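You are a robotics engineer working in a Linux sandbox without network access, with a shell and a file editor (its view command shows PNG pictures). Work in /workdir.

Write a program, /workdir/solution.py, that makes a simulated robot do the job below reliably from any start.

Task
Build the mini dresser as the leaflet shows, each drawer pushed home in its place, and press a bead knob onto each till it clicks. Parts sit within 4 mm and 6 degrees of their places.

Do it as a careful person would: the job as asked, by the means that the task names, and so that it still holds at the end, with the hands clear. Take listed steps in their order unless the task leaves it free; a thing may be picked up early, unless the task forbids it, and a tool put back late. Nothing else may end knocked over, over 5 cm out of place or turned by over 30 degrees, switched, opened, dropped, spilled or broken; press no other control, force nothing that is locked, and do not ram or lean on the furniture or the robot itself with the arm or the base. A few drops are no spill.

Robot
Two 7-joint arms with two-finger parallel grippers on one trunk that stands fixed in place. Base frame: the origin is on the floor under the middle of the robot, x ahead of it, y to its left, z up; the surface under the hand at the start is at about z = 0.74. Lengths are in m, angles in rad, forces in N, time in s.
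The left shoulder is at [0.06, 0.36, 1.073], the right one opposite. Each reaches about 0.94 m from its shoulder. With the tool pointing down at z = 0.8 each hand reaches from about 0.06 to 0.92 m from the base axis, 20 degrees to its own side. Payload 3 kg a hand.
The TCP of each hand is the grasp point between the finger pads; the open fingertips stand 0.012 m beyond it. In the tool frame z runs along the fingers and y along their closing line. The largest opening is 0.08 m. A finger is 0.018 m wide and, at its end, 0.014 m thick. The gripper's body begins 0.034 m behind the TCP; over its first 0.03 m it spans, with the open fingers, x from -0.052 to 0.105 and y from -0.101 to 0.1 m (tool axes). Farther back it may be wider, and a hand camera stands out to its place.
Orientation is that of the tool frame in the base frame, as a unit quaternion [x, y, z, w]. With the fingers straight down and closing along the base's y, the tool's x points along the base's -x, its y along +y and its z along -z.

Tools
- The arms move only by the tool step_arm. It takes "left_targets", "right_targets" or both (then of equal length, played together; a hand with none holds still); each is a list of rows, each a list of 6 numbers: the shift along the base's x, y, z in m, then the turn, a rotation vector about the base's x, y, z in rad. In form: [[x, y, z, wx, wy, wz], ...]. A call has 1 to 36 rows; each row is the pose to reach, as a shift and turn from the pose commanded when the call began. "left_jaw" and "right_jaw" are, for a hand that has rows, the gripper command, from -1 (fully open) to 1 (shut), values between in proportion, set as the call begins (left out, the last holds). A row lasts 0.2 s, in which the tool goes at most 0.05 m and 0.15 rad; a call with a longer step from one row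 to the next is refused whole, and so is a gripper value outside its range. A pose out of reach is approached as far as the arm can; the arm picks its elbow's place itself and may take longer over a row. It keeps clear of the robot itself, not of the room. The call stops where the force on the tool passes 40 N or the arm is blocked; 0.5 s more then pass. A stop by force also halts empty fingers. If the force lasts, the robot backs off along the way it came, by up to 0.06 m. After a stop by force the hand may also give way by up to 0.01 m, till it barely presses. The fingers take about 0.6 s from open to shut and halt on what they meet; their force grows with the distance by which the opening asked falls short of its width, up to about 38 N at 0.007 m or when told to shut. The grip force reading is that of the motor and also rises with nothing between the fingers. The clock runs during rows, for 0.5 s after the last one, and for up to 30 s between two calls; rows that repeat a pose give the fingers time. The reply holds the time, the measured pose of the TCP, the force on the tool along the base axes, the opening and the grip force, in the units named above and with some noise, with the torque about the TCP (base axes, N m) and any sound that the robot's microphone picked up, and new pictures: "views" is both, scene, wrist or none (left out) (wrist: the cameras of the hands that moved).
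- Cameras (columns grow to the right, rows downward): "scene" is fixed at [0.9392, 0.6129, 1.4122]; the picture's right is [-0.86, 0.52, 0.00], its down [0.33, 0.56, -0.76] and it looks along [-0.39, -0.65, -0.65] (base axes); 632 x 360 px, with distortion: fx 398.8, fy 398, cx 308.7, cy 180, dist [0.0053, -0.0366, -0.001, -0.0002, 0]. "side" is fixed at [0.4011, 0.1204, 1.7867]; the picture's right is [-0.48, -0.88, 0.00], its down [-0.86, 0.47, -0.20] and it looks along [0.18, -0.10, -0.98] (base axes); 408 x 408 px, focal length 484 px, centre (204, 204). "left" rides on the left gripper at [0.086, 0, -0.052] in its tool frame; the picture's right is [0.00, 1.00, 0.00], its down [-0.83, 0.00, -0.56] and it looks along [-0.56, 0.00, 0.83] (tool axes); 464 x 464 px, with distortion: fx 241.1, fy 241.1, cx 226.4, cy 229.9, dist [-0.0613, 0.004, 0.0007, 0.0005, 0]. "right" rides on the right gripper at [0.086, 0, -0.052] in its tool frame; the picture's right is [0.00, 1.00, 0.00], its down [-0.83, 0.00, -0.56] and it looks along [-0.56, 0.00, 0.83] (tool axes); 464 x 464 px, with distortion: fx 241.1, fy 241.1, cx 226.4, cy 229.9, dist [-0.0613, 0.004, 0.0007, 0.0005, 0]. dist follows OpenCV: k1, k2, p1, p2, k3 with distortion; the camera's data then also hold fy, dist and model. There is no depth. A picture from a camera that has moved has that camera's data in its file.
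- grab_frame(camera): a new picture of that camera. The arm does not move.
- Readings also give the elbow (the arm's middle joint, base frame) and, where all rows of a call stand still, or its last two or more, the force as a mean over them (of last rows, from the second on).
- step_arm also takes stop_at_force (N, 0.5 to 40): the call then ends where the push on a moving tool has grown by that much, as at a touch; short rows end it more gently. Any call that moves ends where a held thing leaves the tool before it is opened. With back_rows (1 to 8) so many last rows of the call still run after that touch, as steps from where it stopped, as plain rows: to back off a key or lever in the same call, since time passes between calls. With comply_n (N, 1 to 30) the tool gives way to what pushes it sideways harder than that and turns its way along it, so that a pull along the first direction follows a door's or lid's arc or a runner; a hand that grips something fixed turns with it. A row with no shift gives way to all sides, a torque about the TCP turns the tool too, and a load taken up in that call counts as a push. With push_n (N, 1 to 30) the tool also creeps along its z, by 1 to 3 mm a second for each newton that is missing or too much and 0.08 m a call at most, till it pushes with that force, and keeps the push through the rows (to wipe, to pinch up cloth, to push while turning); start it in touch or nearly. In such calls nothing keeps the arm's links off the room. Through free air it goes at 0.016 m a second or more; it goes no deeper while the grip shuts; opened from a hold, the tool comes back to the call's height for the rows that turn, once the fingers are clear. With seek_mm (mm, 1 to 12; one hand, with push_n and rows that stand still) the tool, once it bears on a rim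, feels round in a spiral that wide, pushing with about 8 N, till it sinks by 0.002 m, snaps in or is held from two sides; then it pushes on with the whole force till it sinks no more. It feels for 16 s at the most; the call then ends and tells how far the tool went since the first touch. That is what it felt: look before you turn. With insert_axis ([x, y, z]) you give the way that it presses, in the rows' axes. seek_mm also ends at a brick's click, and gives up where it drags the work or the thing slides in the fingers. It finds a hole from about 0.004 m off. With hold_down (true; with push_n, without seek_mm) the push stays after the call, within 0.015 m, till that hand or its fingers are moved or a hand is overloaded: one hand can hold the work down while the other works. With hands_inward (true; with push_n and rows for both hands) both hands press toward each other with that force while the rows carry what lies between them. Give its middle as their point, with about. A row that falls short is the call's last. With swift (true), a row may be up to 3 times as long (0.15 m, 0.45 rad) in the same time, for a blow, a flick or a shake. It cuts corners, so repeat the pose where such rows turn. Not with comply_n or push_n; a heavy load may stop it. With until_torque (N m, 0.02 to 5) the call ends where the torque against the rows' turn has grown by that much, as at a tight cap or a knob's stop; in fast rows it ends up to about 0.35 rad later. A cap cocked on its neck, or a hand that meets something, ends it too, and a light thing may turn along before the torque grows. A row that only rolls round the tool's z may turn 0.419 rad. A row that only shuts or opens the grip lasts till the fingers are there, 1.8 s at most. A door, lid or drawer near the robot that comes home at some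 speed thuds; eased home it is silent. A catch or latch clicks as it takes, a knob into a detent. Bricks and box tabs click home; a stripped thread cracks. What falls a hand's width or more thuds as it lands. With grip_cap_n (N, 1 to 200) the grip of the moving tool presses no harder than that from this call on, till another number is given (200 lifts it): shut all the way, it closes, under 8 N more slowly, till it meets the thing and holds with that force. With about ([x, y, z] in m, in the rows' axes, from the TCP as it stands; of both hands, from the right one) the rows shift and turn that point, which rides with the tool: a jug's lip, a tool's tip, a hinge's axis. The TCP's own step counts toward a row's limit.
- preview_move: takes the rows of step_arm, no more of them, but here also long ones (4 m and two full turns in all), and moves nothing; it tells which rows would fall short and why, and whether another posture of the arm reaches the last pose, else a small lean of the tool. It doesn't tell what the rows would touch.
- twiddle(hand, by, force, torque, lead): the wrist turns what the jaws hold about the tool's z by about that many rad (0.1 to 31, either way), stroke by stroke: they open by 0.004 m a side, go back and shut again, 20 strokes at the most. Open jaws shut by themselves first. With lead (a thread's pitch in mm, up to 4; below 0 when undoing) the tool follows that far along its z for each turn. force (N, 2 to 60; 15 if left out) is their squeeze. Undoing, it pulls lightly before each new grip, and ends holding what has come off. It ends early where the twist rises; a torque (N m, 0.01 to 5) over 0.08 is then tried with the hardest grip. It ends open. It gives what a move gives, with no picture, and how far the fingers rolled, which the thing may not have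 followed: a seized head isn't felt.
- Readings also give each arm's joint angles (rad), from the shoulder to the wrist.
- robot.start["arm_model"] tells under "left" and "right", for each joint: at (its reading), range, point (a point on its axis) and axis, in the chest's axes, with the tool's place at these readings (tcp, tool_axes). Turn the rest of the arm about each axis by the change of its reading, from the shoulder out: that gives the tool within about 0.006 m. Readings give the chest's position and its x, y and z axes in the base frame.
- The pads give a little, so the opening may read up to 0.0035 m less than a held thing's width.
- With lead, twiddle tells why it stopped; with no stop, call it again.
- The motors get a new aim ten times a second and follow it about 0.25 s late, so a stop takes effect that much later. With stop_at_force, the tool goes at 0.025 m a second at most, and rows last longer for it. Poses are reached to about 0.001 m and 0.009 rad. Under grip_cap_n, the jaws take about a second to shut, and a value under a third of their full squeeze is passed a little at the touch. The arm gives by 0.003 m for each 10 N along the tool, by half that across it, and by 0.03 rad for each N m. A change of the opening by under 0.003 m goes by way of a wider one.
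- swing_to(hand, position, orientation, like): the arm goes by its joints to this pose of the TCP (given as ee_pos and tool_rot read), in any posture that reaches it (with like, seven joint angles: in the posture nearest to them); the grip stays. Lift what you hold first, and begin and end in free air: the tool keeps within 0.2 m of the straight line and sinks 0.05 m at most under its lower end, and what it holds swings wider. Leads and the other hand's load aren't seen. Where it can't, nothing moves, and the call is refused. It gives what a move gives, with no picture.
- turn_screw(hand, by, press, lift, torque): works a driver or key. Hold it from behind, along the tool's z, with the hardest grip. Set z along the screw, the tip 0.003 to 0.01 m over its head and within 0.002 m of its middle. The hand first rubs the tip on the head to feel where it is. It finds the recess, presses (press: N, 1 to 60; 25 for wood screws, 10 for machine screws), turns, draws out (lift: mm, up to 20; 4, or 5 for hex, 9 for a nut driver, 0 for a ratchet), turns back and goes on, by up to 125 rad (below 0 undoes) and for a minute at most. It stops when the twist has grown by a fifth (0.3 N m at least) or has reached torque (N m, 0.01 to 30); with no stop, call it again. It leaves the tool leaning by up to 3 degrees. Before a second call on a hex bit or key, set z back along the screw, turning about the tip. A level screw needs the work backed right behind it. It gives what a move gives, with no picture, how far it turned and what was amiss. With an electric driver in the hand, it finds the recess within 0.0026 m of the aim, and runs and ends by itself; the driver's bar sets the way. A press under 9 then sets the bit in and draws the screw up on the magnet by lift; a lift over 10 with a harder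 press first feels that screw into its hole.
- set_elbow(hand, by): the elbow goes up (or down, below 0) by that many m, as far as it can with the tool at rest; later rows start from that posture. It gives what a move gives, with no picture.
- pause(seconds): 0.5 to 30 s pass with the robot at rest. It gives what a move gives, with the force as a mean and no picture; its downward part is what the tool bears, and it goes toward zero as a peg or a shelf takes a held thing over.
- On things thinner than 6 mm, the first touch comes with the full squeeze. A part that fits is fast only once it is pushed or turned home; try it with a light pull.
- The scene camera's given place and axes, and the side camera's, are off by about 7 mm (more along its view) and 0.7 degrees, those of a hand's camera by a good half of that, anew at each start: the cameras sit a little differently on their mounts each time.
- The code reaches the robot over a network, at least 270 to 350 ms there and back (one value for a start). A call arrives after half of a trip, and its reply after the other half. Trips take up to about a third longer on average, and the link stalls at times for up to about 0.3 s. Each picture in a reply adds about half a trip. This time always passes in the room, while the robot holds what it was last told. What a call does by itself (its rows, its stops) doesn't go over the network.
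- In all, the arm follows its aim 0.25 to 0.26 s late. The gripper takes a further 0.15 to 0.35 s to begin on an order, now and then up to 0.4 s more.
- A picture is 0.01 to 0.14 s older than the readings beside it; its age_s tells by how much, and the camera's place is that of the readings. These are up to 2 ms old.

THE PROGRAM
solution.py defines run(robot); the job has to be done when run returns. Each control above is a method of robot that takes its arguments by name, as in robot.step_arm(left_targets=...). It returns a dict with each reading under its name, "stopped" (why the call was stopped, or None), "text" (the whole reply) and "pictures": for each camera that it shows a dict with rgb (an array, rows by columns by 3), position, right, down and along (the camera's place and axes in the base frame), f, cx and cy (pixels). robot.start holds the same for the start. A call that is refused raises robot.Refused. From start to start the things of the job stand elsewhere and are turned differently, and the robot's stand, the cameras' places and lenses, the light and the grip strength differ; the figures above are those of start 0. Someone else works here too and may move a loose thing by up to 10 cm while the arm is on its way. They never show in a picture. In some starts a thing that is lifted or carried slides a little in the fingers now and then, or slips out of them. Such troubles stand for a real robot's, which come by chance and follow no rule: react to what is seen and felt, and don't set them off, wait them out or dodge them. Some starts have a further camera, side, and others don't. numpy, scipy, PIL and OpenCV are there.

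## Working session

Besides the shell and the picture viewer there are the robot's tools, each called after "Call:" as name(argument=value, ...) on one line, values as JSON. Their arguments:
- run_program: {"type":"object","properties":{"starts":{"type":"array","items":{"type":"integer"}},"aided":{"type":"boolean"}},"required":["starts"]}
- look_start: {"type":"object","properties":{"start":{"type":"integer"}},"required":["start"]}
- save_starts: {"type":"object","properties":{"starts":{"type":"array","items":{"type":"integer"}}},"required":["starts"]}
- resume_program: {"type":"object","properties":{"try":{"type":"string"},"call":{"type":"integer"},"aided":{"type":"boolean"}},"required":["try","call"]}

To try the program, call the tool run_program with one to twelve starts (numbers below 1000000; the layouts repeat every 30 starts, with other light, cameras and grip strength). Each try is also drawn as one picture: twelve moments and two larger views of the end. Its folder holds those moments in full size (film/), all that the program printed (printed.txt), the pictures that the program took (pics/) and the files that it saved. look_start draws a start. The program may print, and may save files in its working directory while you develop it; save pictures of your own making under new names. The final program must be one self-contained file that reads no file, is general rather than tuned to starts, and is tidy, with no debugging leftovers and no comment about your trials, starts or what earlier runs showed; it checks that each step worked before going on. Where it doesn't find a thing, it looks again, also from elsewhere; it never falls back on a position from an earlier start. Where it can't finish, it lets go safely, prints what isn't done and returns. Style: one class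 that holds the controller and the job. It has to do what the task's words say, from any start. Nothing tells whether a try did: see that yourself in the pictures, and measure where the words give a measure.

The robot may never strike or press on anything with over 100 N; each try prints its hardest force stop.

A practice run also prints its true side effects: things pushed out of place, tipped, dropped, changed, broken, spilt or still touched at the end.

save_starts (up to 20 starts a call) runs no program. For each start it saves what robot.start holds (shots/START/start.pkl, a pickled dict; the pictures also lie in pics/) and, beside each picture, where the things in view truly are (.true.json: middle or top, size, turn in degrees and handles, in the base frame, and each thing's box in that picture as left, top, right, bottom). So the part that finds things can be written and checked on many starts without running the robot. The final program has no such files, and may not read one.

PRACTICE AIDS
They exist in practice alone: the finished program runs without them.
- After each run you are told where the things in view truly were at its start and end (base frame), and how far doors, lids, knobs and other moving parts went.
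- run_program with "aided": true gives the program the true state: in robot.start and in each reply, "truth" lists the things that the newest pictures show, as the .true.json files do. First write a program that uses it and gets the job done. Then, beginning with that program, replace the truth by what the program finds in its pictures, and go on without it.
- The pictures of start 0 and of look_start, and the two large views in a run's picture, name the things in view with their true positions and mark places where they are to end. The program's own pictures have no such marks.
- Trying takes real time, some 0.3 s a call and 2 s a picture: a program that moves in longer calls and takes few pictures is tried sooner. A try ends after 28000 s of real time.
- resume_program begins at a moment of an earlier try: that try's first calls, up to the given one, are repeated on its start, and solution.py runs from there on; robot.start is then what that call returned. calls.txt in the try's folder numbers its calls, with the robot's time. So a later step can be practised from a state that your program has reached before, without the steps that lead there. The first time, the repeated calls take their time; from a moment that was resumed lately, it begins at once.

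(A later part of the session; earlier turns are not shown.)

Call:
run_program(starts=[222,223,224,225,226,227,228,229,230,231,232,233])

```text
start 222: the program ran to its end; ended at 1178 s after 696 calls; force stops 0; side effects: none; picture: runs/027_start222/film.png
truly, at the start (base frame, m): side panel middle [0.66, 0.332, 0.805], turned 0.0 degrees; middle panel middle [0.66, 0.285, 0.805], turned 0.0 degrees; side panel middle [0.66, 0.238, 0.805], turned -180.0 degrees; wide panel middle [0.57, 0.285, 0.805], turned -90.0 degrees; card shelf middle [0.65, 0.43, 0.759], turned -90.0 degrees; card shelf middle [0.525, 0.43, 0.759], turned -90.0 degrees; dresser top middle [0.463, 0.21, 0.761], turned 143.0 degrees; card drawer middle [0.518, -0.15, 0.769], turned -90.0 degrees; card drawer middle [0.643, -0.06, 0.769], turned -90.0 degrees; card drawer middle [0.518, -0.06, 0.769], turned -90.0 degrees; card drawer middle [0.643, -0.15, 0.769], turned -90.0 degrees; bead knob middle [0.662, -0.24, 0.756], turned -90.0 degrees; bead knob middle [0.602, -0.24, 0.756], turned -90.0 degrees; bead knob middle [0.542, -0.24, 0.756], turned -90.0 degrees; bead knob middle [0.482, -0.24, 0.756], turned -90.0 degrees; mini dresser board middle [0.565, 0.095, 0.75], turned -90.0 degrees
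truly, at the end (base frame, m): side panel middle [0.631, 0.153, 0.809], turned 0.0 degrees; middle panel middle [0.631, 0.095, 0.809], turned 0.0 degrees; side panel middle [0.631, 0.037, 0.809], turned 180.0 degrees; wide panel middle [0.678, 0.095, 0.809], turned -90.0 degrees; card shelf middle [0.633, 0.125, 0.812], turned -90.0 degrees; card shelf middle [0.633, 0.064, 0.812], turned -90.0 degrees; dresser top middle [0.637, 0.095, 0.872], turned -90.0 degrees; card drawer middle [0.629, 0.125, 0.787], turned -90.0 degrees; card drawer middle [0.629, 0.064, 0.787], turned -90.0 degrees; card drawer middle [0.63, 0.125, 0.836], turned -90.0 degrees; card drawer middle [0.63, 0.065, 0.836], turned -90.0 degrees; bead knob middle [0.583, 0.065, 0.836], turned -90.0 degrees; bead knob middle [0.583, 0.125, 0.836], turned -90.0 degrees; bead knob middle [0.582, 0.064, 0.787], turned -90.0 degrees; bead knob middle [0.582, 0.125, 0.787], turned -90.0 degrees; mini dresser board middle [0.565, 0.095, 0.75], turned -90.0 degrees
The dresser is built.

start 223: the program ran to its end; ended at 516 s after 284 calls; force stops 0; side effects: none; picture: runs/027_start223/film.png
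truly, at the start (base frame, m): side panel middle [0.61, 0.182, 0.805], turned 0.0 degrees; middle panel middle [0.61, 0.135, 0.805], turned 0.0 degrees; side panel middle [0.61, 0.088, 0.805], turned -180.0 degrees; wide panel middle [0.52, 0.135, 0.805], turned -90.0 degrees; card shelf middle [0.6, 0.28, 0.759], turned -90.0 degrees; card shelf middle [0.475, 0.28, 0.759], turned -90.0 degrees; dresser top middle [0.422, 0.135, 0.761], turned -90.0 degrees; card drawer middle [0.468, -0.3, 0.769], turned -90.0 degrees; card drawer middle [0.593, -0.21, 0.769], turned -90.0 degrees; card drawer middle [0.468, -0.21, 0.769], turned -90.0 degrees; card drawer middle [0.593, -0.3, 0.769], turned -90.0 degrees; bead knob middle [0.611, -0.39, 0.756], turned -90.0 degrees; bead knob middle [0.551, -0.39, 0.756], turned -90.0 degrees; bead knob middle [0.491, -0.39, 0.756], turned -90.0 degrees; bead knob middle [0.431, -0.39, 0.756], turned -90.0 degrees; grooved plinth middle [0.585, -0.055, 0.757], turned -90.0 degrees
truly, at the end (base frame, m): side panel middle [0.58, 0.003, 0.809], turned 0.0 degrees; middle panel middle [0.579, -0.055, 0.809], turned 0.0 degrees; side panel middle [0.579, -0.113, 0.809], turned -180.0 degrees; wide panel middle [0.626, -0.055, 0.809], turned -90.0 degrees; card shelf middle [0.58, -0.024, 0.812], turned -90.0 degrees; card shelf middle [0.58, -0.086, 0.812], turned 91.0 degrees; dresser top middle [0.585, -0.056, 0.872], turned -90.0 degrees; card drawer middle [0.468, -0.3, 0.769], turned -90.0 degrees; card drawer middle [0.593, -0.21, 0.769], turned -90.0 degrees; card drawer middle [0.468, -0.21, 0.769], turned -90.0 degrees; card drawer middle [0.593, -0.3, 0.769], turned -90.0 degrees; bead knob middle [0.611, -0.39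, 0.756], turned -90.0 degrees; bead knob middle [0.551, -0.39, 0.756], turned -90.0 degrees; bead knob middle [0.491, -0.39, 0.756], turned -90.0 degrees; bead knob middle [0.431, -0.39, 0.756], turned -90.0 degrees; mini dresser board middle [0.515, -0.055, 0.75], turned -90.0 degrees
top: the top slipped out of the fingers
could not find the pink knob, teal knob, orange knob, blue knob
Not done: pink drawer, teal drawer, orange drawer, blue drawer, pink knob, teal knob, orange knob, blue knob

start 224: the program ran to its end; ended at 369 s after 199 calls; force stops 0; side effects: none; picture: runs/027_start224/film.png
truly, at the start (base frame, m): side panel middle [0.61, 0.232, 0.805], turned 0.0 degrees; middle panel middle [0.61, 0.185, 0.805], turned 0.0 degrees; side panel middle [0.61, 0.138, 0.805], turned -180.0 degrees; wide panel middle [0.52, 0.185, 0.805], turned -90.0 degrees; card shelf middle [0.6, 0.33, 0.759], turned -90.0 degrees; card shelf middle [0.475, 0.33, 0.759], turned -90.0 degrees; dresser top middle [0.422, 0.185, 0.761], turned -90.0 degrees; card drawer middle [0.468, -0.25, 0.769], turned -90.0 degrees; card drawer middle [0.593, -0.16, 0.769], turned -90.0 degrees; card drawer middle [0.468, -0.16, 0.769], turned -90.0 degrees; card drawer middle [0.593, -0.25, 0.769], turned -90.0 degrees; bead knob middle [0.612, -0.34, 0.756], turned -90.0 degrees; bead knob middle [0.552, -0.34, 0.756], turned -90.0 degrees; bead knob middle [0.492, -0.34, 0.756], turned -90.0 degrees; bead knob middle [0.432, -0.34, 0.756], turned -90.0 degrees; grooved plinth middle [0.585, -0.005, 0.757], turned -90.0 degrees
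truly, at the end (base frame, m): side panel middle [0.58, 0.053, 0.809], turned 0.0 degrees; middle panel middle [0.58, -0.005, 0.809], turned 0.0 degrees; side panel middle [0.579, -0.063, 0.809], turned 180.0 degrees; wide panel middle [0.626, -0.005, 0.809], turned -90.0 degrees; card shelf middle [0.556, 0.329, 0.757], turned -90.0 degrees; card shelf middle [0.582, -0.035, 0.812], turned 90.0 degrees; dresser top middle [0.422, 0.185, 0.761], turned -90.0 degrees; card drawer middle [0.468, -0.25, 0.769], turned -90.0 degrees; card drawer middle [0.593, -0.16, 0.769], turned -90.0 degrees; card drawer middle [0.468, -0.16, 0.769], turned -90.0 degrees; card drawer middle [0.593, -0.25, 0.769], turned -90.0 degrees; bead knob middle [0.612, -0.34, 0.756], turned -90.0 degrees; bead knob middle [0.552, -0.34, 0.756], turned -90.0 degrees; bead knob middle [0.492, -0.34, 0.756], turned -90.0 degrees; bead knob middle [0.432, -0.34, 0.756], turned -90.0 degrees; mini dresser board middle [0.515, -0.005, 0.75], turned -90.0 degrees
left shelf: the left shelf is not seen in the fingers
left shelf: the left shelf is not seen in the fingers
left shelf: the left shelf is not seen in the fingers
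left shelf: the left shelf is not seen in the fingers
left shelf: the left shelf is not seen in the fingers
left shelf: the left shelf is not seen in the fingers
left shelf: the left shelf is not seen in the fingers
Not done: left shelf, top, pink drawer, teal drawer, orange drawer, blue drawer, pink knob, teal knob, orange knob, blue knob

start 225: the program ran to its end; ended at 1186 s after 689 calls; force stops 0; side effects: none; picture: runs/027_start225/film.png
truly, at the start (base frame, m): side panel middle [0.71, 0.282, 0.805], turned 0.0 degrees; middle panel middle [0.71, 0.235, 0.805], turned 0.0 degrees; side panel middle [0.71, 0.188, 0.805], turned -180.0 degrees; wide panel middle [0.62, 0.235, 0.805], turned -90.0 degrees; card shelf middle [0.7, 0.38, 0.759], turned -90.0 degrees; card shelf middle [0.575, 0.38, 0.759], turned -90.0 degrees; dresser top middle [0.525, 0.035, 0.761], turned 119.0 degrees; card drawer middle [0.568, -0.2, 0.769], turned -90.0 degrees; card drawer middle [0.693, -0.11, 0.769], turned -90.0 degrees; card drawer middle [0.568, -0.11, 0.769], turned -90.0 degrees; card drawer middle [0.693, -0.2, 0.769], turned -90.0 degrees; bead knob middle [0.712, -0.29, 0.756], turned -90.0 degrees; bead knob middle [0.652, -0.29, 0.756], turned -90.0 degrees; bead knob middle [0.592, -0.29, 0.756], turned -90.0 degrees; bead knob middle [0.532, -0.29, 0.756], turned -90.0 degrees; mini dresser board middle [0.615, 0.045, 0.75], turned -90.0 degrees
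truly, at the end (base frame, m): side panel middle [0.681, 0.103, 0.809], turned 0.0 degrees; middle panel middle [0.681, 0.046, 0.809], turned 0.0 degrees; side panel middle [0.681, -0.012, 0.809], turned 180.0 degrees; wide panel middle [0.728, 0.046, 0.809], turned -90.0 degrees; card shelf middle [0.683, 0.076, 0.812], turned -90.0 degrees; card shelf middle [0.684, 0.016, 0.812], turned -90.0 degrees; dresser top middle [0.687, 0.046, 0.872], turned -90.0 degrees; card drawer middle [0.679, 0.076, 0.787], turned -90.0 degrees; card drawer middle [0.679, 0.015, 0.787], turned -90.0 degrees; card drawer middle [0.68, 0.076, 0.836], turned -91.0 degrees; card drawer middle [0.681, 0.016, 0.836], turned -90.0 degrees; bead knob middle [0.634, 0.016, 0.836], turned -90.0 degrees; bead knob middle [0.633, 0.016, 0.787], turned -90.0 degrees; bead knob middle [0.633, 0.077, 0.836], turned -91.0 degrees; bead knob middle [0.632, 0.076, 0.787], turned -90.0 degrees; mini dresser board middle [0.615, 0.045, 0.75], turned -90.0 degrees
right shelf: the right shelf slipped out of the fingers
right shelf: the right shelf had to be laid down for a better grip
The dresser is built.

start 226: the program ran to its end; ended at 1205 s after 691 calls; force stops 0; side effects: none; picture: runs/027_start226/film.png
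truly, at the start (base frame, m): side panel middle [0.61, 0.332, 0.805], turned 0.0 degrees; middle panel middle [0.61, 0.285, 0.805], turned 0.0 degrees; side panel middle [0.61, 0.238, 0.805], turned -180.0 degrees; wide panel middle [0.52, 0.285, 0.805], turned -90.0 degrees; card shelf middle [0.6, 0.43, 0.759], turned -90.0 degrees; card shelf middle [0.475, 0.43, 0.759], turned -90.0 degrees; dresser top middle [0.415, 0.246, 0.761], turned -129.0 degrees; card drawer middle [0.468, -0.15, 0.769], turned -90.0 degrees; card drawer middle [0.593, -0.06, 0.769], turned -90.0 degrees; card drawer middle [0.468, -0.06, 0.769], turned -90.0 degrees; card drawer middle [0.593, -0.15, 0.769], turned -90.0 degrees; bead knob middle [0.611, -0.24, 0.756], turned -90.0 degrees; bead knob middle [0.551, -0.24, 0.756], turned -90.0 degrees; bead knob middle [0.491, -0.24, 0.756], turned -90.0 degrees; bead knob middle [0.431, -0.24, 0.756], turned -90.0 degrees; mini dresser board middle [0.515, 0.095, 0.75], turned -90.0 degrees
truly, at the end (base frame, m): side panel middle [0.581, 0.153, 0.809], turned 0.0 degrees; middle panel middle [0.581, 0.095, 0.809], turned 0.0 degrees; side panel middle [0.581, 0.037, 0.809], turned 180.0 degrees; wide panel middle [0.628, 0.095, 0.809], turned -90.0 degrees; card shelf middle [0.583, 0.125, 0.812], turned -90.0 degrees; card shelf middle [0.583, 0.064, 0.812], turned 90.0 degrees; dresser top middle [0.587, 0.095, 0.872], turned -90.0 degrees; card drawer middle [0.579, 0.125, 0.787], turned -90.0 degrees; card drawer middle [0.579, 0.064, 0.787], turned -90.0 degrees; card drawer middle [0.58, 0.125, 0.836], turned -90.0 degrees; card drawer middle [0.581, 0.065, 0.836], turned -90.0 degrees; bead knob middle [0.533, 0.125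, 0.836], turned -90.0 degrees; bead knob middle [0.532, 0.125, 0.787], turned -90.0 degrees; bead knob middle [0.534, 0.065, 0.836], turned -90.0 degrees; bead knob middle [0.532, 0.064, 0.787], turned -90.0 degrees; mini dresser board middle [0.515, 0.095, 0.75], turned -90.0 degrees
right shelf: the right shelf slipped out of the fingers
right shelf: the right shelf had to be laid down for a better grip
The dresser is built.

start 227: the program ran to its end; ended at 1313 s after 743 calls; force stops 0; side effects: none; picture: runs/027_start227/film.png
truly, at the start (base frame, m): side panel middle [0.71, 0.282, 0.805], turned 0.0 degrees; middle panel middle [0.71, 0.235, 0.805], turned 0.0 degrees; side panel middle [0.71, 0.188, 0.805], turned -180.0 degrees; wide panel middle [0.62, 0.235, 0.805], turned -90.0 degrees; card shelf middle [0.7, 0.38, 0.759], turned -90.0 degrees; card shelf middle [0.575, 0.38, 0.759], turned -90.0 degrees; dresser top middle [0.509, 0.191, 0.761], turned 31.0 degrees; card drawer middle [0.568, -0.2, 0.769], turned -90.0 degrees; card drawer middle [0.693, -0.11, 0.769], turned -90.0 degrees; card drawer middle [0.568, -0.11, 0.769], turned -90.0 degrees; card drawer middle [0.693, -0.2, 0.769], turned -90.0 degrees; bead knob middle [0.712, -0.29, 0.756], turned -90.0 degrees; bead knob middle [0.652, -0.29, 0.756], turned -90.0 degrees; bead knob middle [0.592, -0.29, 0.756], turned -90.0 degrees; bead knob middle [0.532, -0.29, 0.756], turned -90.0 degrees; mini dresser board middle [0.615, 0.045, 0.75], turned -90.0 degrees
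truly, at the end (base frame, m): side panel middle [0.681, 0.104, 0.809], turned 0.0 degrees; middle panel middle [0.681, 0.046, 0.809], turned 0.0 degrees; side panel middle [0.681, -0.013, 0.809], turned 180.0 degrees; wide panel middle [0.728, 0.046, 0.809], turned -90.0 degrees; card shelf middle [0.684, 0.077, 0.812], turned -90.0 degrees; card shelf middle [0.684, 0.015, 0.813], turned -89.0 degrees; dresser top middle [0.687, 0.046, 0.872], turned -90.0 degrees; card drawer middle [0.679, 0.076, 0.787], turned -90.0 degrees; card drawer middle [0.679, 0.014, 0.787], turned -90.0 degrees; card drawer middle [0.68, 0.077, 0.836], turned -90.0 degrees; card drawer middle [0.681, 0.015, 0.836], turned -90.0 degrees; bead knob middle [0.634, 0.015, 0.836], turned -90.0 degrees; bead knob middle [0.634, 0.077, 0.836], turned -90.0 degrees; bead knob middle [0.633, 0.014, 0.787], turned -90.0 degrees; bead knob middle [0.632, 0.076, 0.787], turned -90.0 degrees; mini dresser board middle [0.615, 0.045, 0.75], turned -90.0 degrees
orange drawer: the orange drawer has slid in the fingers
blue drawer: the blue drawer is not seen in the fingers
The dresser is built.

start 228: the program ran to its end; ended at 1094 s after 637 calls; force stops 0; side effects: none; picture: runs/027_start228/film.png
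truly, at the start (base frame, m): side panel middle [0.66, 0.282, 0.805], turned 0.0 degrees; middle panel middle [0.66, 0.235, 0.805], turned 0.0 degrees; side panel middle [0.66, 0.188, 0.805], turned -180.0 degrees; wide panel middle [0.57, 0.235, 0.805], turned -90.0 degrees; card shelf middle [0.65, 0.38, 0.759], turned -90.0 degrees; card shelf middle [0.525, 0.38, 0.759], turned -90.0 degrees; dresser top middle [0.472, 0.235, 0.761], turned -90.0 degrees; card drawer middle [0.518, -0.2, 0.769], turned -90.0 degrees; card drawer middle [0.643, -0.11, 0.769], turned -90.0 degrees; card drawer middle [0.518, -0.11, 0.769], turned -90.0 degrees; card drawer middle [0.643, -0.2, 0.769], turned -90.0 degrees; bead knob middle [0.661, -0.29, 0.756], turned -90.0 degrees; bead knob middle [0.601, -0.29, 0.756], turned -90.0 degrees; bead knob middle [0.541, -0.29, 0.756], turned -90.0 degrees; bead knob middle [0.481, -0.29, 0.756], turned -90.0 degrees; mini dresser leaflet middle [0.866, -0.033, 0.873], turned -92.0 degrees
truly, at the end (base frame, m): side panel middle [0.631, 0.103, 0.809], turned 0.0 degrees; middle panel middle [0.631, 0.046, 0.809], turned 0.0 degrees; side panel middle [0.631, -0.013, 0.809], turned -180.0 degrees; wide panel middle [0.678, 0.045, 0.809], turned -90.0 degrees; card shelf middle [0.634, 0.076, 0.812], turned -90.0 degrees; card shelf middle [0.633, 0.015, 0.812], turned -90.0 degrees; dresser top middle [0.637, 0.045, 0.872], turned -90.0 degrees; card drawer middle [0.629, 0.076, 0.787], turned -90.0 degrees; card drawer middle [0.629, 0.015, 0.787], turned -89.0 degrees; card drawer middle [0.63, 0.076, 0.836], turned -90.0 degrees; card drawer middle [0.63, 0.015, 0.836], turned -91.0 degrees; bead knob middle [0.583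, 0.015, 0.836], turned -91.0 degrees; bead knob middle [0.583, 0.076, 0.836], turned -90.0 degrees; bead knob middle [0.582, 0.014, 0.787], turned -89.0 degrees; bead knob middle [0.582, 0.076, 0.787], turned -90.0 degrees; mini dresser board middle [0.565, 0.045, 0.75], turned -90.0 degrees
The dresser is built.

start 229: the program ran to its end; ended at 1192 s after 683 calls; force stops 0; side effects: none; picture: runs/027_start229/film.png
truly, at the start (base frame, m): side panel middle [0.56, 0.282, 0.805], turned 0.0 degrees; middle panel middle [0.56, 0.235, 0.805], turned 0.0 degrees; side panel middle [0.56, 0.188, 0.805], turned -180.0 degrees; wide panel middle [0.47, 0.235, 0.805], turned -90.0 degrees; card shelf middle [0.55, 0.38, 0.759], turned -90.0 degrees; card shelf middle [0.425, 0.38, 0.759], turned -90.0 degrees; dresser top middle [0.372, 0.235, 0.761], turned -90.0 degrees; card drawer middle [0.418, -0.2, 0.769], turned -90.0 degrees; card drawer middle [0.543, -0.11, 0.769], turned -90.0 degrees; card drawer middle [0.418, -0.11, 0.769], turned -90.0 degrees; card drawer middle [0.543, -0.2, 0.769], turned -90.0 degrees; bead knob middle [0.561, -0.29, 0.756], turned -90.0 degrees; bead knob middle [0.501, -0.29, 0.756], turned -90.0 degrees; bead knob middle [0.441, -0.29, 0.756], turned -90.0 degrees; bead knob middle [0.381, -0.29, 0.756], turned -90.0 degrees; mini dresser leaflet middle [0.751, 0.032, 0.873], turned -91.0 degrees
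truly, at the end (base frame, m): side panel middle [0.531, 0.104, 0.809], turned 0.0 degrees; middle panel middle [0.531, 0.046, 0.809], turned 0.0 degrees; side panel middle [0.531, -0.013, 0.809], turned -180.0 degrees; wide panel middle [0.578, 0.046, 0.809], turned -90.0 degrees; card shelf middle [0.534, 0.076, 0.812], turned -90.0 degrees; card shelf middle [0.533, 0.016, 0.813], turned 90.0 degrees; dresser top middle [0.537, 0.046, 0.872], turned -90.0 degrees; card drawer middle [0.528, 0.076, 0.787], turned -91.0 degrees; card drawer middle [0.529, 0.015, 0.787], turned -90.0 degrees; card drawer middle [0.53, 0.077, 0.836], turned -90.0 degrees; card drawer middle [0.531, 0.016, 0.836], turned -90.0 degrees; bead knob middle [0.484, 0.016, 0.836], turned -90.0 degrees; bead knob middle [0.482, 0.016, 0.787], turned -90.0 degrees; bead knob middle [0.483, 0.077, 0.836], turned -90.0 degrees; bead knob middle [0.481, 0.077, 0.787], turned -91.0 degrees; grooved plinth middle [0.536, 0.045, 0.757], turned -90.0 degrees
The dresser is built.

start 230: the program ran to its end; ended at 1092 s after 641 calls; force stops 0; side effects: none; picture: runs/027_start230/film.png
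truly, at the start (base frame, m): side panel middle [0.66, 0.332, 0.805], turned 0.0 degrees; middle panel middle [0.66, 0.285, 0.805], turned 0.0 degrees; side panel middle [0.66, 0.238, 0.805], turned -180.0 degrees; wide panel middle [0.57, 0.285, 0.805], turned -90.0 degrees; card shelf middle [0.65, 0.43, 0.759], turned -90.0 degrees; card shelf middle [0.525, 0.43, 0.759], turned -90.0 degrees; dresser top middle [0.459, 0.254, 0.761], turned -146.0 degrees; card drawer middle [0.518, -0.15, 0.769], turned -90.0 degrees; card drawer middle [0.643, -0.06, 0.769], turned -90.0 degrees; card drawer middle [0.518, -0.06, 0.769], turned -90.0 degrees; card drawer middle [0.643, -0.15, 0.769], turned -90.0 degrees; bead knob middle [0.661, -0.24, 0.756], turned -90.0 degrees; bead knob middle [0.601, -0.24, 0.756], turned -90.0 degrees; bead knob middle [0.541, -0.24, 0.756], turned -90.0 degrees; bead knob middle [0.481, -0.24, 0.756], turned -90.0 degrees; mini dresser board middle [0.565, 0.095, 0.75], turned -90.0 degrees
truly, at the end (base frame, m): side panel middle [0.631, 0.153, 0.809], turned 0.0 degrees; middle panel middle [0.631, 0.095, 0.809], turned 0.0 degrees; side panel middle [0.631, 0.037, 0.809], turned 180.0 degrees; wide panel middle [0.678, 0.095, 0.809], turned -90.0 degrees; card shelf middle [0.633, 0.125, 0.812], turned -90.0 degrees; card shelf middle [0.633, 0.065, 0.812], turned -90.0 degrees; dresser top middle [0.636, 0.095, 0.872], turned -90.0 degrees; card drawer middle [0.629, 0.126, 0.787], turned -90.0 degrees; card drawer middle [0.629, 0.065, 0.787], turned -90.0 degrees; card drawer middle [0.63, 0.126, 0.836], turned -90.0 degrees; card drawer middle [0.63, 0.065, 0.836], turned -90.0 degrees; bead knob middle [0.583, 0.126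, 0.836], turned -90.0 degrees; bead knob middle [0.582, 0.065, 0.787], turned -90.0 degrees; bead knob middle [0.583, 0.065, 0.836], turned -90.0 degrees; bead knob middle [0.582, 0.126, 0.787], turned -90.0 degrees; mini dresser board middle [0.565, 0.095, 0.75], turned -90.0 degrees
The dresser is built.

start 231: the program ran to its end; ended at 1293 s after 742 calls; force stops 0; side effects: none; picture: runs/027_start231/film.png
truly, at the start (base frame, m): side panel middle [0.76, 0.182, 0.805], turned 0.0 degrees; middle panel middle [0.76, 0.135, 0.805], turned 0.0 degrees; side panel middle [0.76, 0.088, 0.805], turned -180.0 degrees; wide panel middle [0.67, 0.135, 0.805], turned -90.0 degrees; card shelf middle [0.75, 0.28, 0.759], turned -90.0 degrees; card shelf middle [0.625, 0.28, 0.759], turned -90.0 degrees; dresser top middle [0.551, 0.151, 0.761], turned -103.0 degrees; card drawer middle [0.618, -0.3, 0.769], turned -90.0 degrees; card drawer middle [0.743, -0.21, 0.769], turned -90.0 degrees; card drawer middle [0.618, -0.21, 0.769], turned -90.0 degrees; card drawer middle [0.743, -0.3, 0.769], turned -90.0 degrees; bead knob middle [0.762, -0.39, 0.756], turned -90.0 degrees; bead knob middle [0.702, -0.39, 0.756], turned -90.0 degrees; bead knob middle [0.642, -0.39, 0.756], turned -90.0 degrees; bead knob middle [0.582, -0.39, 0.756], turned -90.0 degrees; mini dresser board middle [0.665, -0.055, 0.75], turned -90.0 degrees
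truly, at the end (base frame, m): side panel middle [0.731, 0.003, 0.809], turned 0.0 degrees; middle panel middle [0.731, -0.055, 0.809], turned 0.0 degrees; side panel middle [0.731, -0.114, 0.809], turned -180.0 degrees; wide panel middle [0.778, -0.055, 0.809], turned -90.0 degrees; card shelf middle [0.733, -0.024, 0.812], turned -90.0 degrees; card shelf middle [0.734, -0.085, 0.813], turned -89.0 degrees; dresser top middle [0.737, -0.055, 0.872], turned -90.0 degrees; card drawer middle [0.729, -0.025, 0.787], turned -90.0 degrees; card drawer middle [0.729, -0.085, 0.787], turned -90.0 degrees; card drawer middle [0.73, -0.024, 0.836], turned -90.0 degrees; card drawer middle [0.731, -0.085, 0.836], turned -90.0 degrees; bead knob middle [0.684, -0.085, 0.836], turned -90.0 degrees; bead knob middle [0.683, -0.024, 0.836], turned -90.0 degrees; bead knob middle [0.682, -0.085, 0.787], turned -90.0 degrees; bead knob middle [0.682, -0.025, 0.787], turned -90.0 degrees; mini dresser board middle [0.665, -0.055, 0.75], turned -90.0 degrees
teal drawer: the teal drawer has slid in the fingers
blue drawer: the blue drawer slipped out of the fingers
The dresser is built.

start 232: the program ran to its end; ended at 1175 s after 701 calls; force stops 0; side effects: none; picture: runs/027_start232/film.png
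truly, at the start (base frame, m): side panel middle [0.56, 0.282, 0.805], turned 0.0 degrees; middle panel middle [0.56, 0.235, 0.805], turned 0.0 degrees; side panel middle [0.56, 0.188, 0.805], turned -180.0 degrees; wide panel middle [0.47, 0.235, 0.805], turned -90.0 degrees; card shelf middle [0.55, 0.38, 0.759], turned -90.0 degrees; card shelf middle [0.425, 0.38, 0.759], turned -90.0 degrees; dresser top middle [0.411, 0.016, 0.761], turned -94.0 degrees; card drawer middle [0.418, -0.2, 0.769], turned -90.0 degrees; card drawer middle [0.543, -0.11, 0.769], turned -90.0 degrees; card drawer middle [0.418, -0.11, 0.769], turned -90.0 degrees; card drawer middle [0.543, -0.2, 0.769], turned -90.0 degrees; bead knob middle [0.562, -0.29, 0.756], turned -90.0 degrees; bead knob middle [0.502, -0.29, 0.756], turned -90.0 degrees; bead knob middle [0.442, -0.29, 0.756], turned -90.0 degrees; bead knob middle [0.382, -0.29, 0.756], turned -90.0 degrees; mini dresser board middle [0.465, 0.045, 0.75], turned -90.0 degrees
truly, at the end (base frame, m): side panel middle [0.531, 0.103, 0.809], turned 0.0 degrees; middle panel middle [0.531, 0.046, 0.809], turned 0.0 degrees; side panel middle [0.531, -0.013, 0.809], turned -180.0 degrees; wide panel middle [0.578, 0.045, 0.809], turned -90.0 degrees; card shelf middle [0.533, 0.077, 0.812], turned -90.0 degrees; card shelf middle [0.533, 0.015, 0.813], turned 90.0 degrees; dresser top middle [0.537, 0.046, 0.872], turned -90.0 degrees; card drawer middle [0.529, 0.075, 0.787], turned -91.0 degrees; card drawer middle [0.529, 0.015, 0.787], turned -90.0 degrees; card drawer middle [0.53, 0.076, 0.836], turned -91.0 degrees; card drawer middle [0.531, 0.017, 0.836], turned -90.0 degrees; bead knob middle [0.484, 0.017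, 0.836], turned -90.0 degrees; bead knob middle [0.483, 0.015, 0.787], turned -90.0 degrees; bead knob middle [0.483, 0.077, 0.836], turned -91.0 degrees; bead knob middle [0.482, 0.076, 0.787], turned -91.0 degrees; mini dresser board middle [0.465, 0.045, 0.75], turned -90.0 degrees
The dresser is built.

start 233: the program ran to its end; ended at 1161 s after 685 calls; force stops 0; side effects: none; picture: runs/027_start233/film.png
truly, at the start (base frame, m): side panel middle [0.71, 0.282, 0.805], turned 0.0 degrees; middle panel middle [0.71, 0.235, 0.805], turned 0.0 degrees; side panel middle [0.71, 0.188, 0.805], turned -180.0 degrees; wide panel middle [0.62, 0.235, 0.805], turned -90.0 degrees; card shelf middle [0.7, 0.38, 0.759], turned -90.0 degrees; card shelf middle [0.575, 0.38, 0.759], turned -90.0 degrees; dresser top middle [0.492, 0.251, 0.761], turned -80.0 degrees; card drawer middle [0.568, -0.2, 0.769], turned -90.0 degrees; card drawer middle [0.693, -0.11, 0.769], turned -90.0 degrees; card drawer middle [0.568, -0.11, 0.769], turned -90.0 degrees; card drawer middle [0.693, -0.2, 0.769], turned -90.0 degrees; bead knob middle [0.712, -0.29, 0.756], turned -90.0 degrees; bead knob middle [0.652, -0.29, 0.756], turned -90.0 degrees; bead knob middle [0.592, -0.29, 0.756], turned -90.0 degrees; bead knob middle [0.532, -0.29, 0.756], turned -90.0 degrees; grooved plinth middle [0.685, 0.045, 0.757], turned -90.0 degrees
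truly, at the end (base frame, m): side panel middle [0.681, 0.103, 0.809], turned 0.0 degrees; middle panel middle [0.681, 0.045, 0.809], turned 0.0 degrees; side panel middle [0.681, -0.013, 0.809], turned 180.0 degrees; wide panel middle [0.728, 0.045, 0.809], turned -90.0 degrees; card shelf middle [0.684, 0.076, 0.812], turned -90.0 degrees; card shelf middle [0.684, 0.015, 0.812], turned 90.0 degrees; dresser top middle [0.687, 0.045, 0.872], turned -90.0 degrees; card drawer middle [0.679, 0.074, 0.787], turned -90.0 degrees; card drawer middle [0.679, 0.014, 0.787], turned -90.0 degrees; card drawer middle [0.68, 0.077, 0.836], turned -90.0 degrees; card drawer middle [0.68, 0.015, 0.836], turned -90.0 degrees; bead knob middle [0.633, 0.015, 0.836], turned -90.0 degrees; bead knob middle [0.632, 0.074, 0.787], turned -90.0 degrees; bead knob middle [0.633, 0.077, 0.836], turned -90.0 degrees; bead knob middle [0.632, 0.014, 0.787], turned -90.0 degrees; mini dresser board middle [0.615, 0.045, 0.75], turned -90.0 degrees
The dresser is built.
```

```bash
cd /workdir/w && wc -l src/*.py && cat lv.py && python lv.py 027_start223 '^top' -f | head -80
```

```text
  290 src/a_geo.py
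   73 src/b_kit.py
  188 src/c_fit.py
  912 src/d_robot.py
    2 src/t_models.py
 1465 total
# lv.py run [regex of step] [-a all calls] [-f fits]
import sys,re
from vt import *
np.set_printoptions(suppress=True,precision=1,linewidth=200,formatter={'float':lambda x:'%.1f'%x})
def extra(t): return ' | '.join(l for l in t.split('\n') if not l.startswith(('left_','right_','chest','time_s','stops so far','left joints','right joints'))).replace('the force on the tool changed by as much as was asked','TOUCH').split('; the commanded')[0]
def show(run,pat='.',allc=False,fits=False):
    L=load(run,False); step='survey'; n=-1; P=np.eye(4); K=make_kit(); truth=None
    for e in L:
        if e[0]!='mark':
            n+=1; r=e[2]
            if r.get('pictures'): truth=r.get('truth')
            if not re.search(pat,step): continue
            t=r.get('refused') or extra(r.get('text',''))
            if e[0]=='step_arm':
                h='left' if 'left_targets' in e[1] else 'right'
                if 'refused' in r: print('  #%d'%n,t); continue
                if allc or (t and 'TOUCH' not in t) :
                    T=frame(r[h+'_ee_pos'],Rot.from_quat(r[h+'_tool_rot']).as_matrix())
                    print('  #%d %.0fs %s r%d'%(n,r['time_s'],h[0],len(e[1][h+'_targets'])),coordinates(inverse(P)@T,-70 if h=='left' else 70),'F',np.array(r[h+'_wrist_force']),'w%.1f'%(r[h+'_gripper_width']*1e3),t[:230],('q '+str(np.round(r[h+'_joint angles'],2).tolist())) if t and 'TOUCH' not in t and 'heard' not in t else '')
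            elif e[0]=='preview_move' and 'short' in t: print('  #%d preview'%n,t[:200])
            continue
        a=e[2]
        if a[0]=='step': step=a[1]
        if a[0] in('cal','fit') and a[1]=='plinth' and a[3] is not None: P=a[3]
        if not re.search(pat,step): continue
        if a[0] in('aim','view','anchor','short','mount'): continue
        if a[0] in('fit','spot','cal'):
            if fits or a[4]<0.4 or a[0]=='spot':
                ref=P@K[a[1]].seat; o=offset(ref,a[3]); tr=''
                if truth:
                    c=apply(a[3],(K[a[1]].corners.min(0)+K[a[1]].corners.max(0))/2); t=min(truth,key=lambda t:np.linalg.norm(t['centre']-c)); tr='err %s'%((c-t['centre'])*1e3)
                print('   %s %s %.2f v%s'%(a[0],a[1],a[4],a[5]),'seat' if abs(o[:3]).max()<120 else 'at',o if abs(o[:3]).max()<120 else offset(P,a[3]),tr)
        else: print(('#%d '%n if a[0]=='step' else '   ')+' '.join(str(np.array(x)).replace('\n','') if not isinstance(x,(str,float,np.floating)) else ('%.2f'%x if not isinstance(x,str) else x) for x in a))
def pic(run,num,name=None,reach=None,s=2,kind=None):
    L=load(run,False); K=make_kit(); files={c:sorted(glob.glob('/workdir/runs/%s/pics/*_%s.png'%(run,c)),key=lambda f:int(os.path.basename(f).split('_')[0])) for c in('left','right')}
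    pics={}; V=None; best=None
    for e in L:
        if e[0]!='mark':
            for c,p in (e[2].get('pictures') or {}).items():
                if c in files: pics[c]=(p,files[c].pop(0))
        elif e[2][0]=='view' and e[2][1]==num:
            a=e[2]; p,f=pics[a[2]]; p=dict(p,rgb=cv2.imread(f)[...,::-1].copy()); V=develop(p); V.raw=p['rgb']; V.camera=a[3]; V.file=f
            for pose,o in a[4]: b=copy(hand_shape(round(o))); b.pose=pose; V.blind.append(b)
        elif e[2][0]=='anchor' and e[2][1]==num: V.camera=e[2][2]
        elif e[2][0] in('fit','spot','cal') and num in e[2][5] and (name is None or e[2][1]==name): best=e[2]
    if best:
        for k,p in best[6].items(): K[k].pose=p
        it=K[best[1]]; it.pose=best[3]; it.prior=best[2]
        return V,it,[k for k in K.values() if k.pose is not None and k is not it]
    return V,None,[]
def over(run,num,name=None,s=2,half=None,gain=1):
    V,it,oth=pic(run,num,name)
    im=draw(V,[it],oth,s=s) if it else cv2.resize(V.raw,None,fx=s,fy=s)
    if gain!=1: im=(255*(im/255.)**(1/gain)).astype(np.uint8)
    if half:
        c=np.clip(project(V,it.pose[None,:3,3])[0].astype(int),half,464-half); im=im[(c[1]-half)*s:(c[1]+half)*s,(c[0]-half)*s:(c[0]+half)*s]
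    return im[::-1,::-1]
if __name__=='__main__':
    A=[a for a in sys.argv[1:] if a[0]!='-']
    show(A[0],A[1] if A[1:] else '.','-a' in sys.argv,'-f' in sys.argv)
#184 step top 0
   fit top 0.71 v[49] at [-161.3 190.0 -13.0 0.2 0.2 179.9] 
  #196 362s l r8 [-144.6 25.1 75.1 0.1 -0.1 -38.1] F [0.0 0.5 0.6] w0.2 stopped in row 8 (left hand): the held thing left the tool q [0.61, 0.36, 0.18, 2.3, 1.57, 0.4, -0.71]
   setback top the top slipped out of the fingers
#197 step top 1
   unwind left [0.3 -0.2 -0.1 2.5 0.9 0.9 -0.3]
   unwound left [0.1 -0.3 0.0 2.4 0.0 1.0 0.2]
   spot top 0.74 v[50] at [-151.2 14.5 -13.3 9.4 3.9 -178.9] 
   fit top 0.75 v[51] at [-148.9 15.4 -12.9 0.1 0.1 179.5] 
   fit top 0.56 v[52] at [-145.9 14.6 60.3 0.9 -58.6 -170.2] 
   under 62.42 27.09
   fit plinth 0.77 v[53] seat [0.0 0.0 0.0 0.0 0.0 0.0] 
   fit top 0.52 v[53, 54] seat [0.1 -0.7 27.0 0.0 0.2 0.1] 
   fit top 0.68 v[53, 54] seat [0.5 0.4 26.0 -0.3 -0.6 -0.0] 
   fit top 0.68 v[53, 54] seat [0.5 0.4 26.0 -0.3 -0.6 -0.0] 
   fit top 0.68 v[53, 54] seat [0.5 0.4 26.0 -0.3 -0.6 -0.0] 
   fit top 0.68 v[53, 54] seat [0.5 0.4 26.0 -0.3 -0.6 -0.0] 
   fit top 0.06 v[53, 54] seat [-4.3 -0.3 7.7 0.3 9.2 -0.9] 
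   fit top 0.68 v[53, 54] seat [0.5 0.4 26.0 -0.3 -0.6 -0.0] 
   fit top 0.68 v[53, 54] seat [0.5 0.4 26.0 -0.3 -0.6 -0.0] 
   fit top 0.69 v[53, 54] seat [0.5 0.4 26.0 -0.3 -0.6 -0.0] 
   fit top 0.68 v[53, 54] seat [0.5 0.4 26.0 -0.3 -0.6 -0.0] 
   fit top 0.20 v[53, 54] seat [-1.1 0.0 13.2 -0.2 17.0 -0.1] 
   fit top 0.12 v[53, 54] seat [-8.0 -0.1 13.4 0.0 15.5 -0.3] 
   fit top 0.57 v[53, 54] seat [0.6 -0.1 26.8 0.0 -1.7 0.0] 
   fit top 0.67 v[53, 54] seat [0.5 0.4 26.0 -0.3 -0.6 -0.0] 
   fit top 0.68 v[53, 54] seat [0.5 0.4 26.0 -0.3 -0.6 -0.0] 
   fit top 0.69 v[53, 54] seat [0.5 0.4 26.0 -0.3 -0.6 -0.0] 
   fit top 0.68 v[53, 54] seat [0.5 0.4 26.0 -0.3 -0.6 -0.0] 
   fit top 0.68 v[53, 54] seat [0.5 0.4 26.0 -0.3 -0.6 -0.0] 
   fit top 0.12 v[53, 54] seat [1.0 -0.4 14.4 -0.1 -15.3 0.1] 
   slid top [1.1 0.9 -6.0 -0.3 -0.8 -0.1]
   fit back panel 0.37 v[53, 54] seat [0.7 -0.3 -0.1 -0.0 -0.3 -0.1] 
   fit right panel 0.59 v[53, 54] seat [-0.2 -0.8 -0.2 -0.2 0.1 -0.2] 
   fit middle panel 0.64 v[53, 54] seat [-0.0 -0.2 0.4 -0.1 -0.6 -0.4] 
   fit left panel 0.73 v[53, 54] seat [0.7 0.6 -0.1 0.1 0.1 -0.1] 
   tops [[0.3 0.4] [-0.1 -0.5] [-0.7 -0.1] [0.7 0.6]]
   lower top [-0.8 -0.8 5.8 0.2 0.1 0.0] [-0.5 0.5 1.5]
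   creep [4.0 0.0 -0.0] [-1.5 0.5 -0.5]
   creep [3.7 0.0 -0.0] [-1.2 0.5 -1.2]
   creep [3.6 -0.2 0.1] [-3.1 0.1 -0.3]
   creep [3.5 -0.1 0.4] [-3.6 0.7 -0.1]
   creep [3.1 0.1 0.4] [-5.8 0.6 -0.1]
   creep [2.7 0.1 -0.5] [-5.3 -0.3 -1.4]
   creep [2.5 0.2 -0.4] [-6.1 -0.6 -0.4]
   creep [1.3 -0.5 -0.2] [-5.5 0.1 0.9]
   creep [0.8 -0.3 -0.0] [-6.2 -0.4 -0.7]
   creep [0.6 0.1 -0.1] [-7.3 0.0 -0.3]
   fit plinth 0.69 v[55] seat [0.0 0.0 0.0 0.0 0.0 0.0] 
   fit top 0.67 v[55, 56] seat [-1.0 1.7 16.5 1.8 0.4 -0.0] 
   slid top [1.1 1.6 -5.3 1.5 -0.6 -0.0]
   fit back panel 0.31 v[55, 56] seat [0.7 -0.3 -0.1 -0.1 -0.3 -0.1] 
   fit right panel 0.84 v[55, 56] seat [-0.2 -0.8 -0.2 -0.2 0.0 -0.2] 
   fit middle panel 0.59 v[55, 56] seat [-0.2 -0.2 0.4 -0.0 -0.6 -0.4] 
   fit left panel 0.47 v[55, 56] seat [0.7 0.6 -0.1 -0.1 -0.0 -0.2] 
   tops [[0.2 0.4] [-0.1 -0.6] [-0.8 -0.2] [0.7 0.7]]
   lower top [0.1 -0.8 5.4 0.4 -0.1 -0.0] [0.0 0.4 1.2]
   creep [4.0 0.0 -0.0] [-1.2 0.4 0.0]
   creep [4.1 -0.1 0.5] [-1.7 -0.3 0.9]
   creep [3.7 -0.2 0.1] [-3.7 0.1 0.2]
   creep [3.6 -0.1 0.1] [-5.2 -0.3 0.5]
   creep [3.1 0.4 -0.4] [-6.5 0.9 -1.6]
   creep [3.3 -0.3 -0.2] [-5.6 0.9 0.2]
   creep [2.5 0.2 -0.5] [-6.7 0.6 -0.5]
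   creep [1.9 0.1 -0.3] [-7.3 0.1 0.5]
   fit plinth 0.77 v[57] seat [0.0 0.0 0.0 0.0 0.0 0.0] 
   fit top 0.67 v[57, 58] seat [-0.2 -0.1 15.2 0.9 0.4 -0.1] 
   slid top [0.9 1.8 -5.1 2.3 -0.3 -0.0]
   fit back panel 0.37 v[57, 58] seat [0.7 -0.3 -0.1 -0.2 -0.2 -0.1] 
   fit right panel 0.76 v[57, 58] seat [-0.2 -0.9 -0.2 -0.0 -0.0 -0.2] 
   fit middle panel 0.51 v[57, 58] seat [-0.4 -0.1 0.4 -0.1 -0.5 -0.4] 
   fit left panel 0.44 v[57, 58] seat [0.8 0.6 -0.1 -0.1 -0.0 -0.2] 
   tops [[0.0 0.4] [-0.2 -0.9] [-0.9 -0.0] [0.8 0.6]]
   lower top [1.0 -1.2 5.6 -0.2 -0.1 0.4] [0.5 0.1 0.2]
   creep [4.0 0.0 -0.0] [-0.2 0.1 0.5]
   creep [4.1 0.0 -0.0] [-1.9 0.4 -0.3]
   creep [4.0 0.0 -0.0] [-1.9 -0.0 1.2]
   creep [1.3 -1.1 0.4] [0.4 1.0 0.1]
   creep [0.9 -0.1 0.2] [1.1 0.3 0.2]
   creep [0.7 -0.0 0.3] [-0.3 -0.4 0.4]
```

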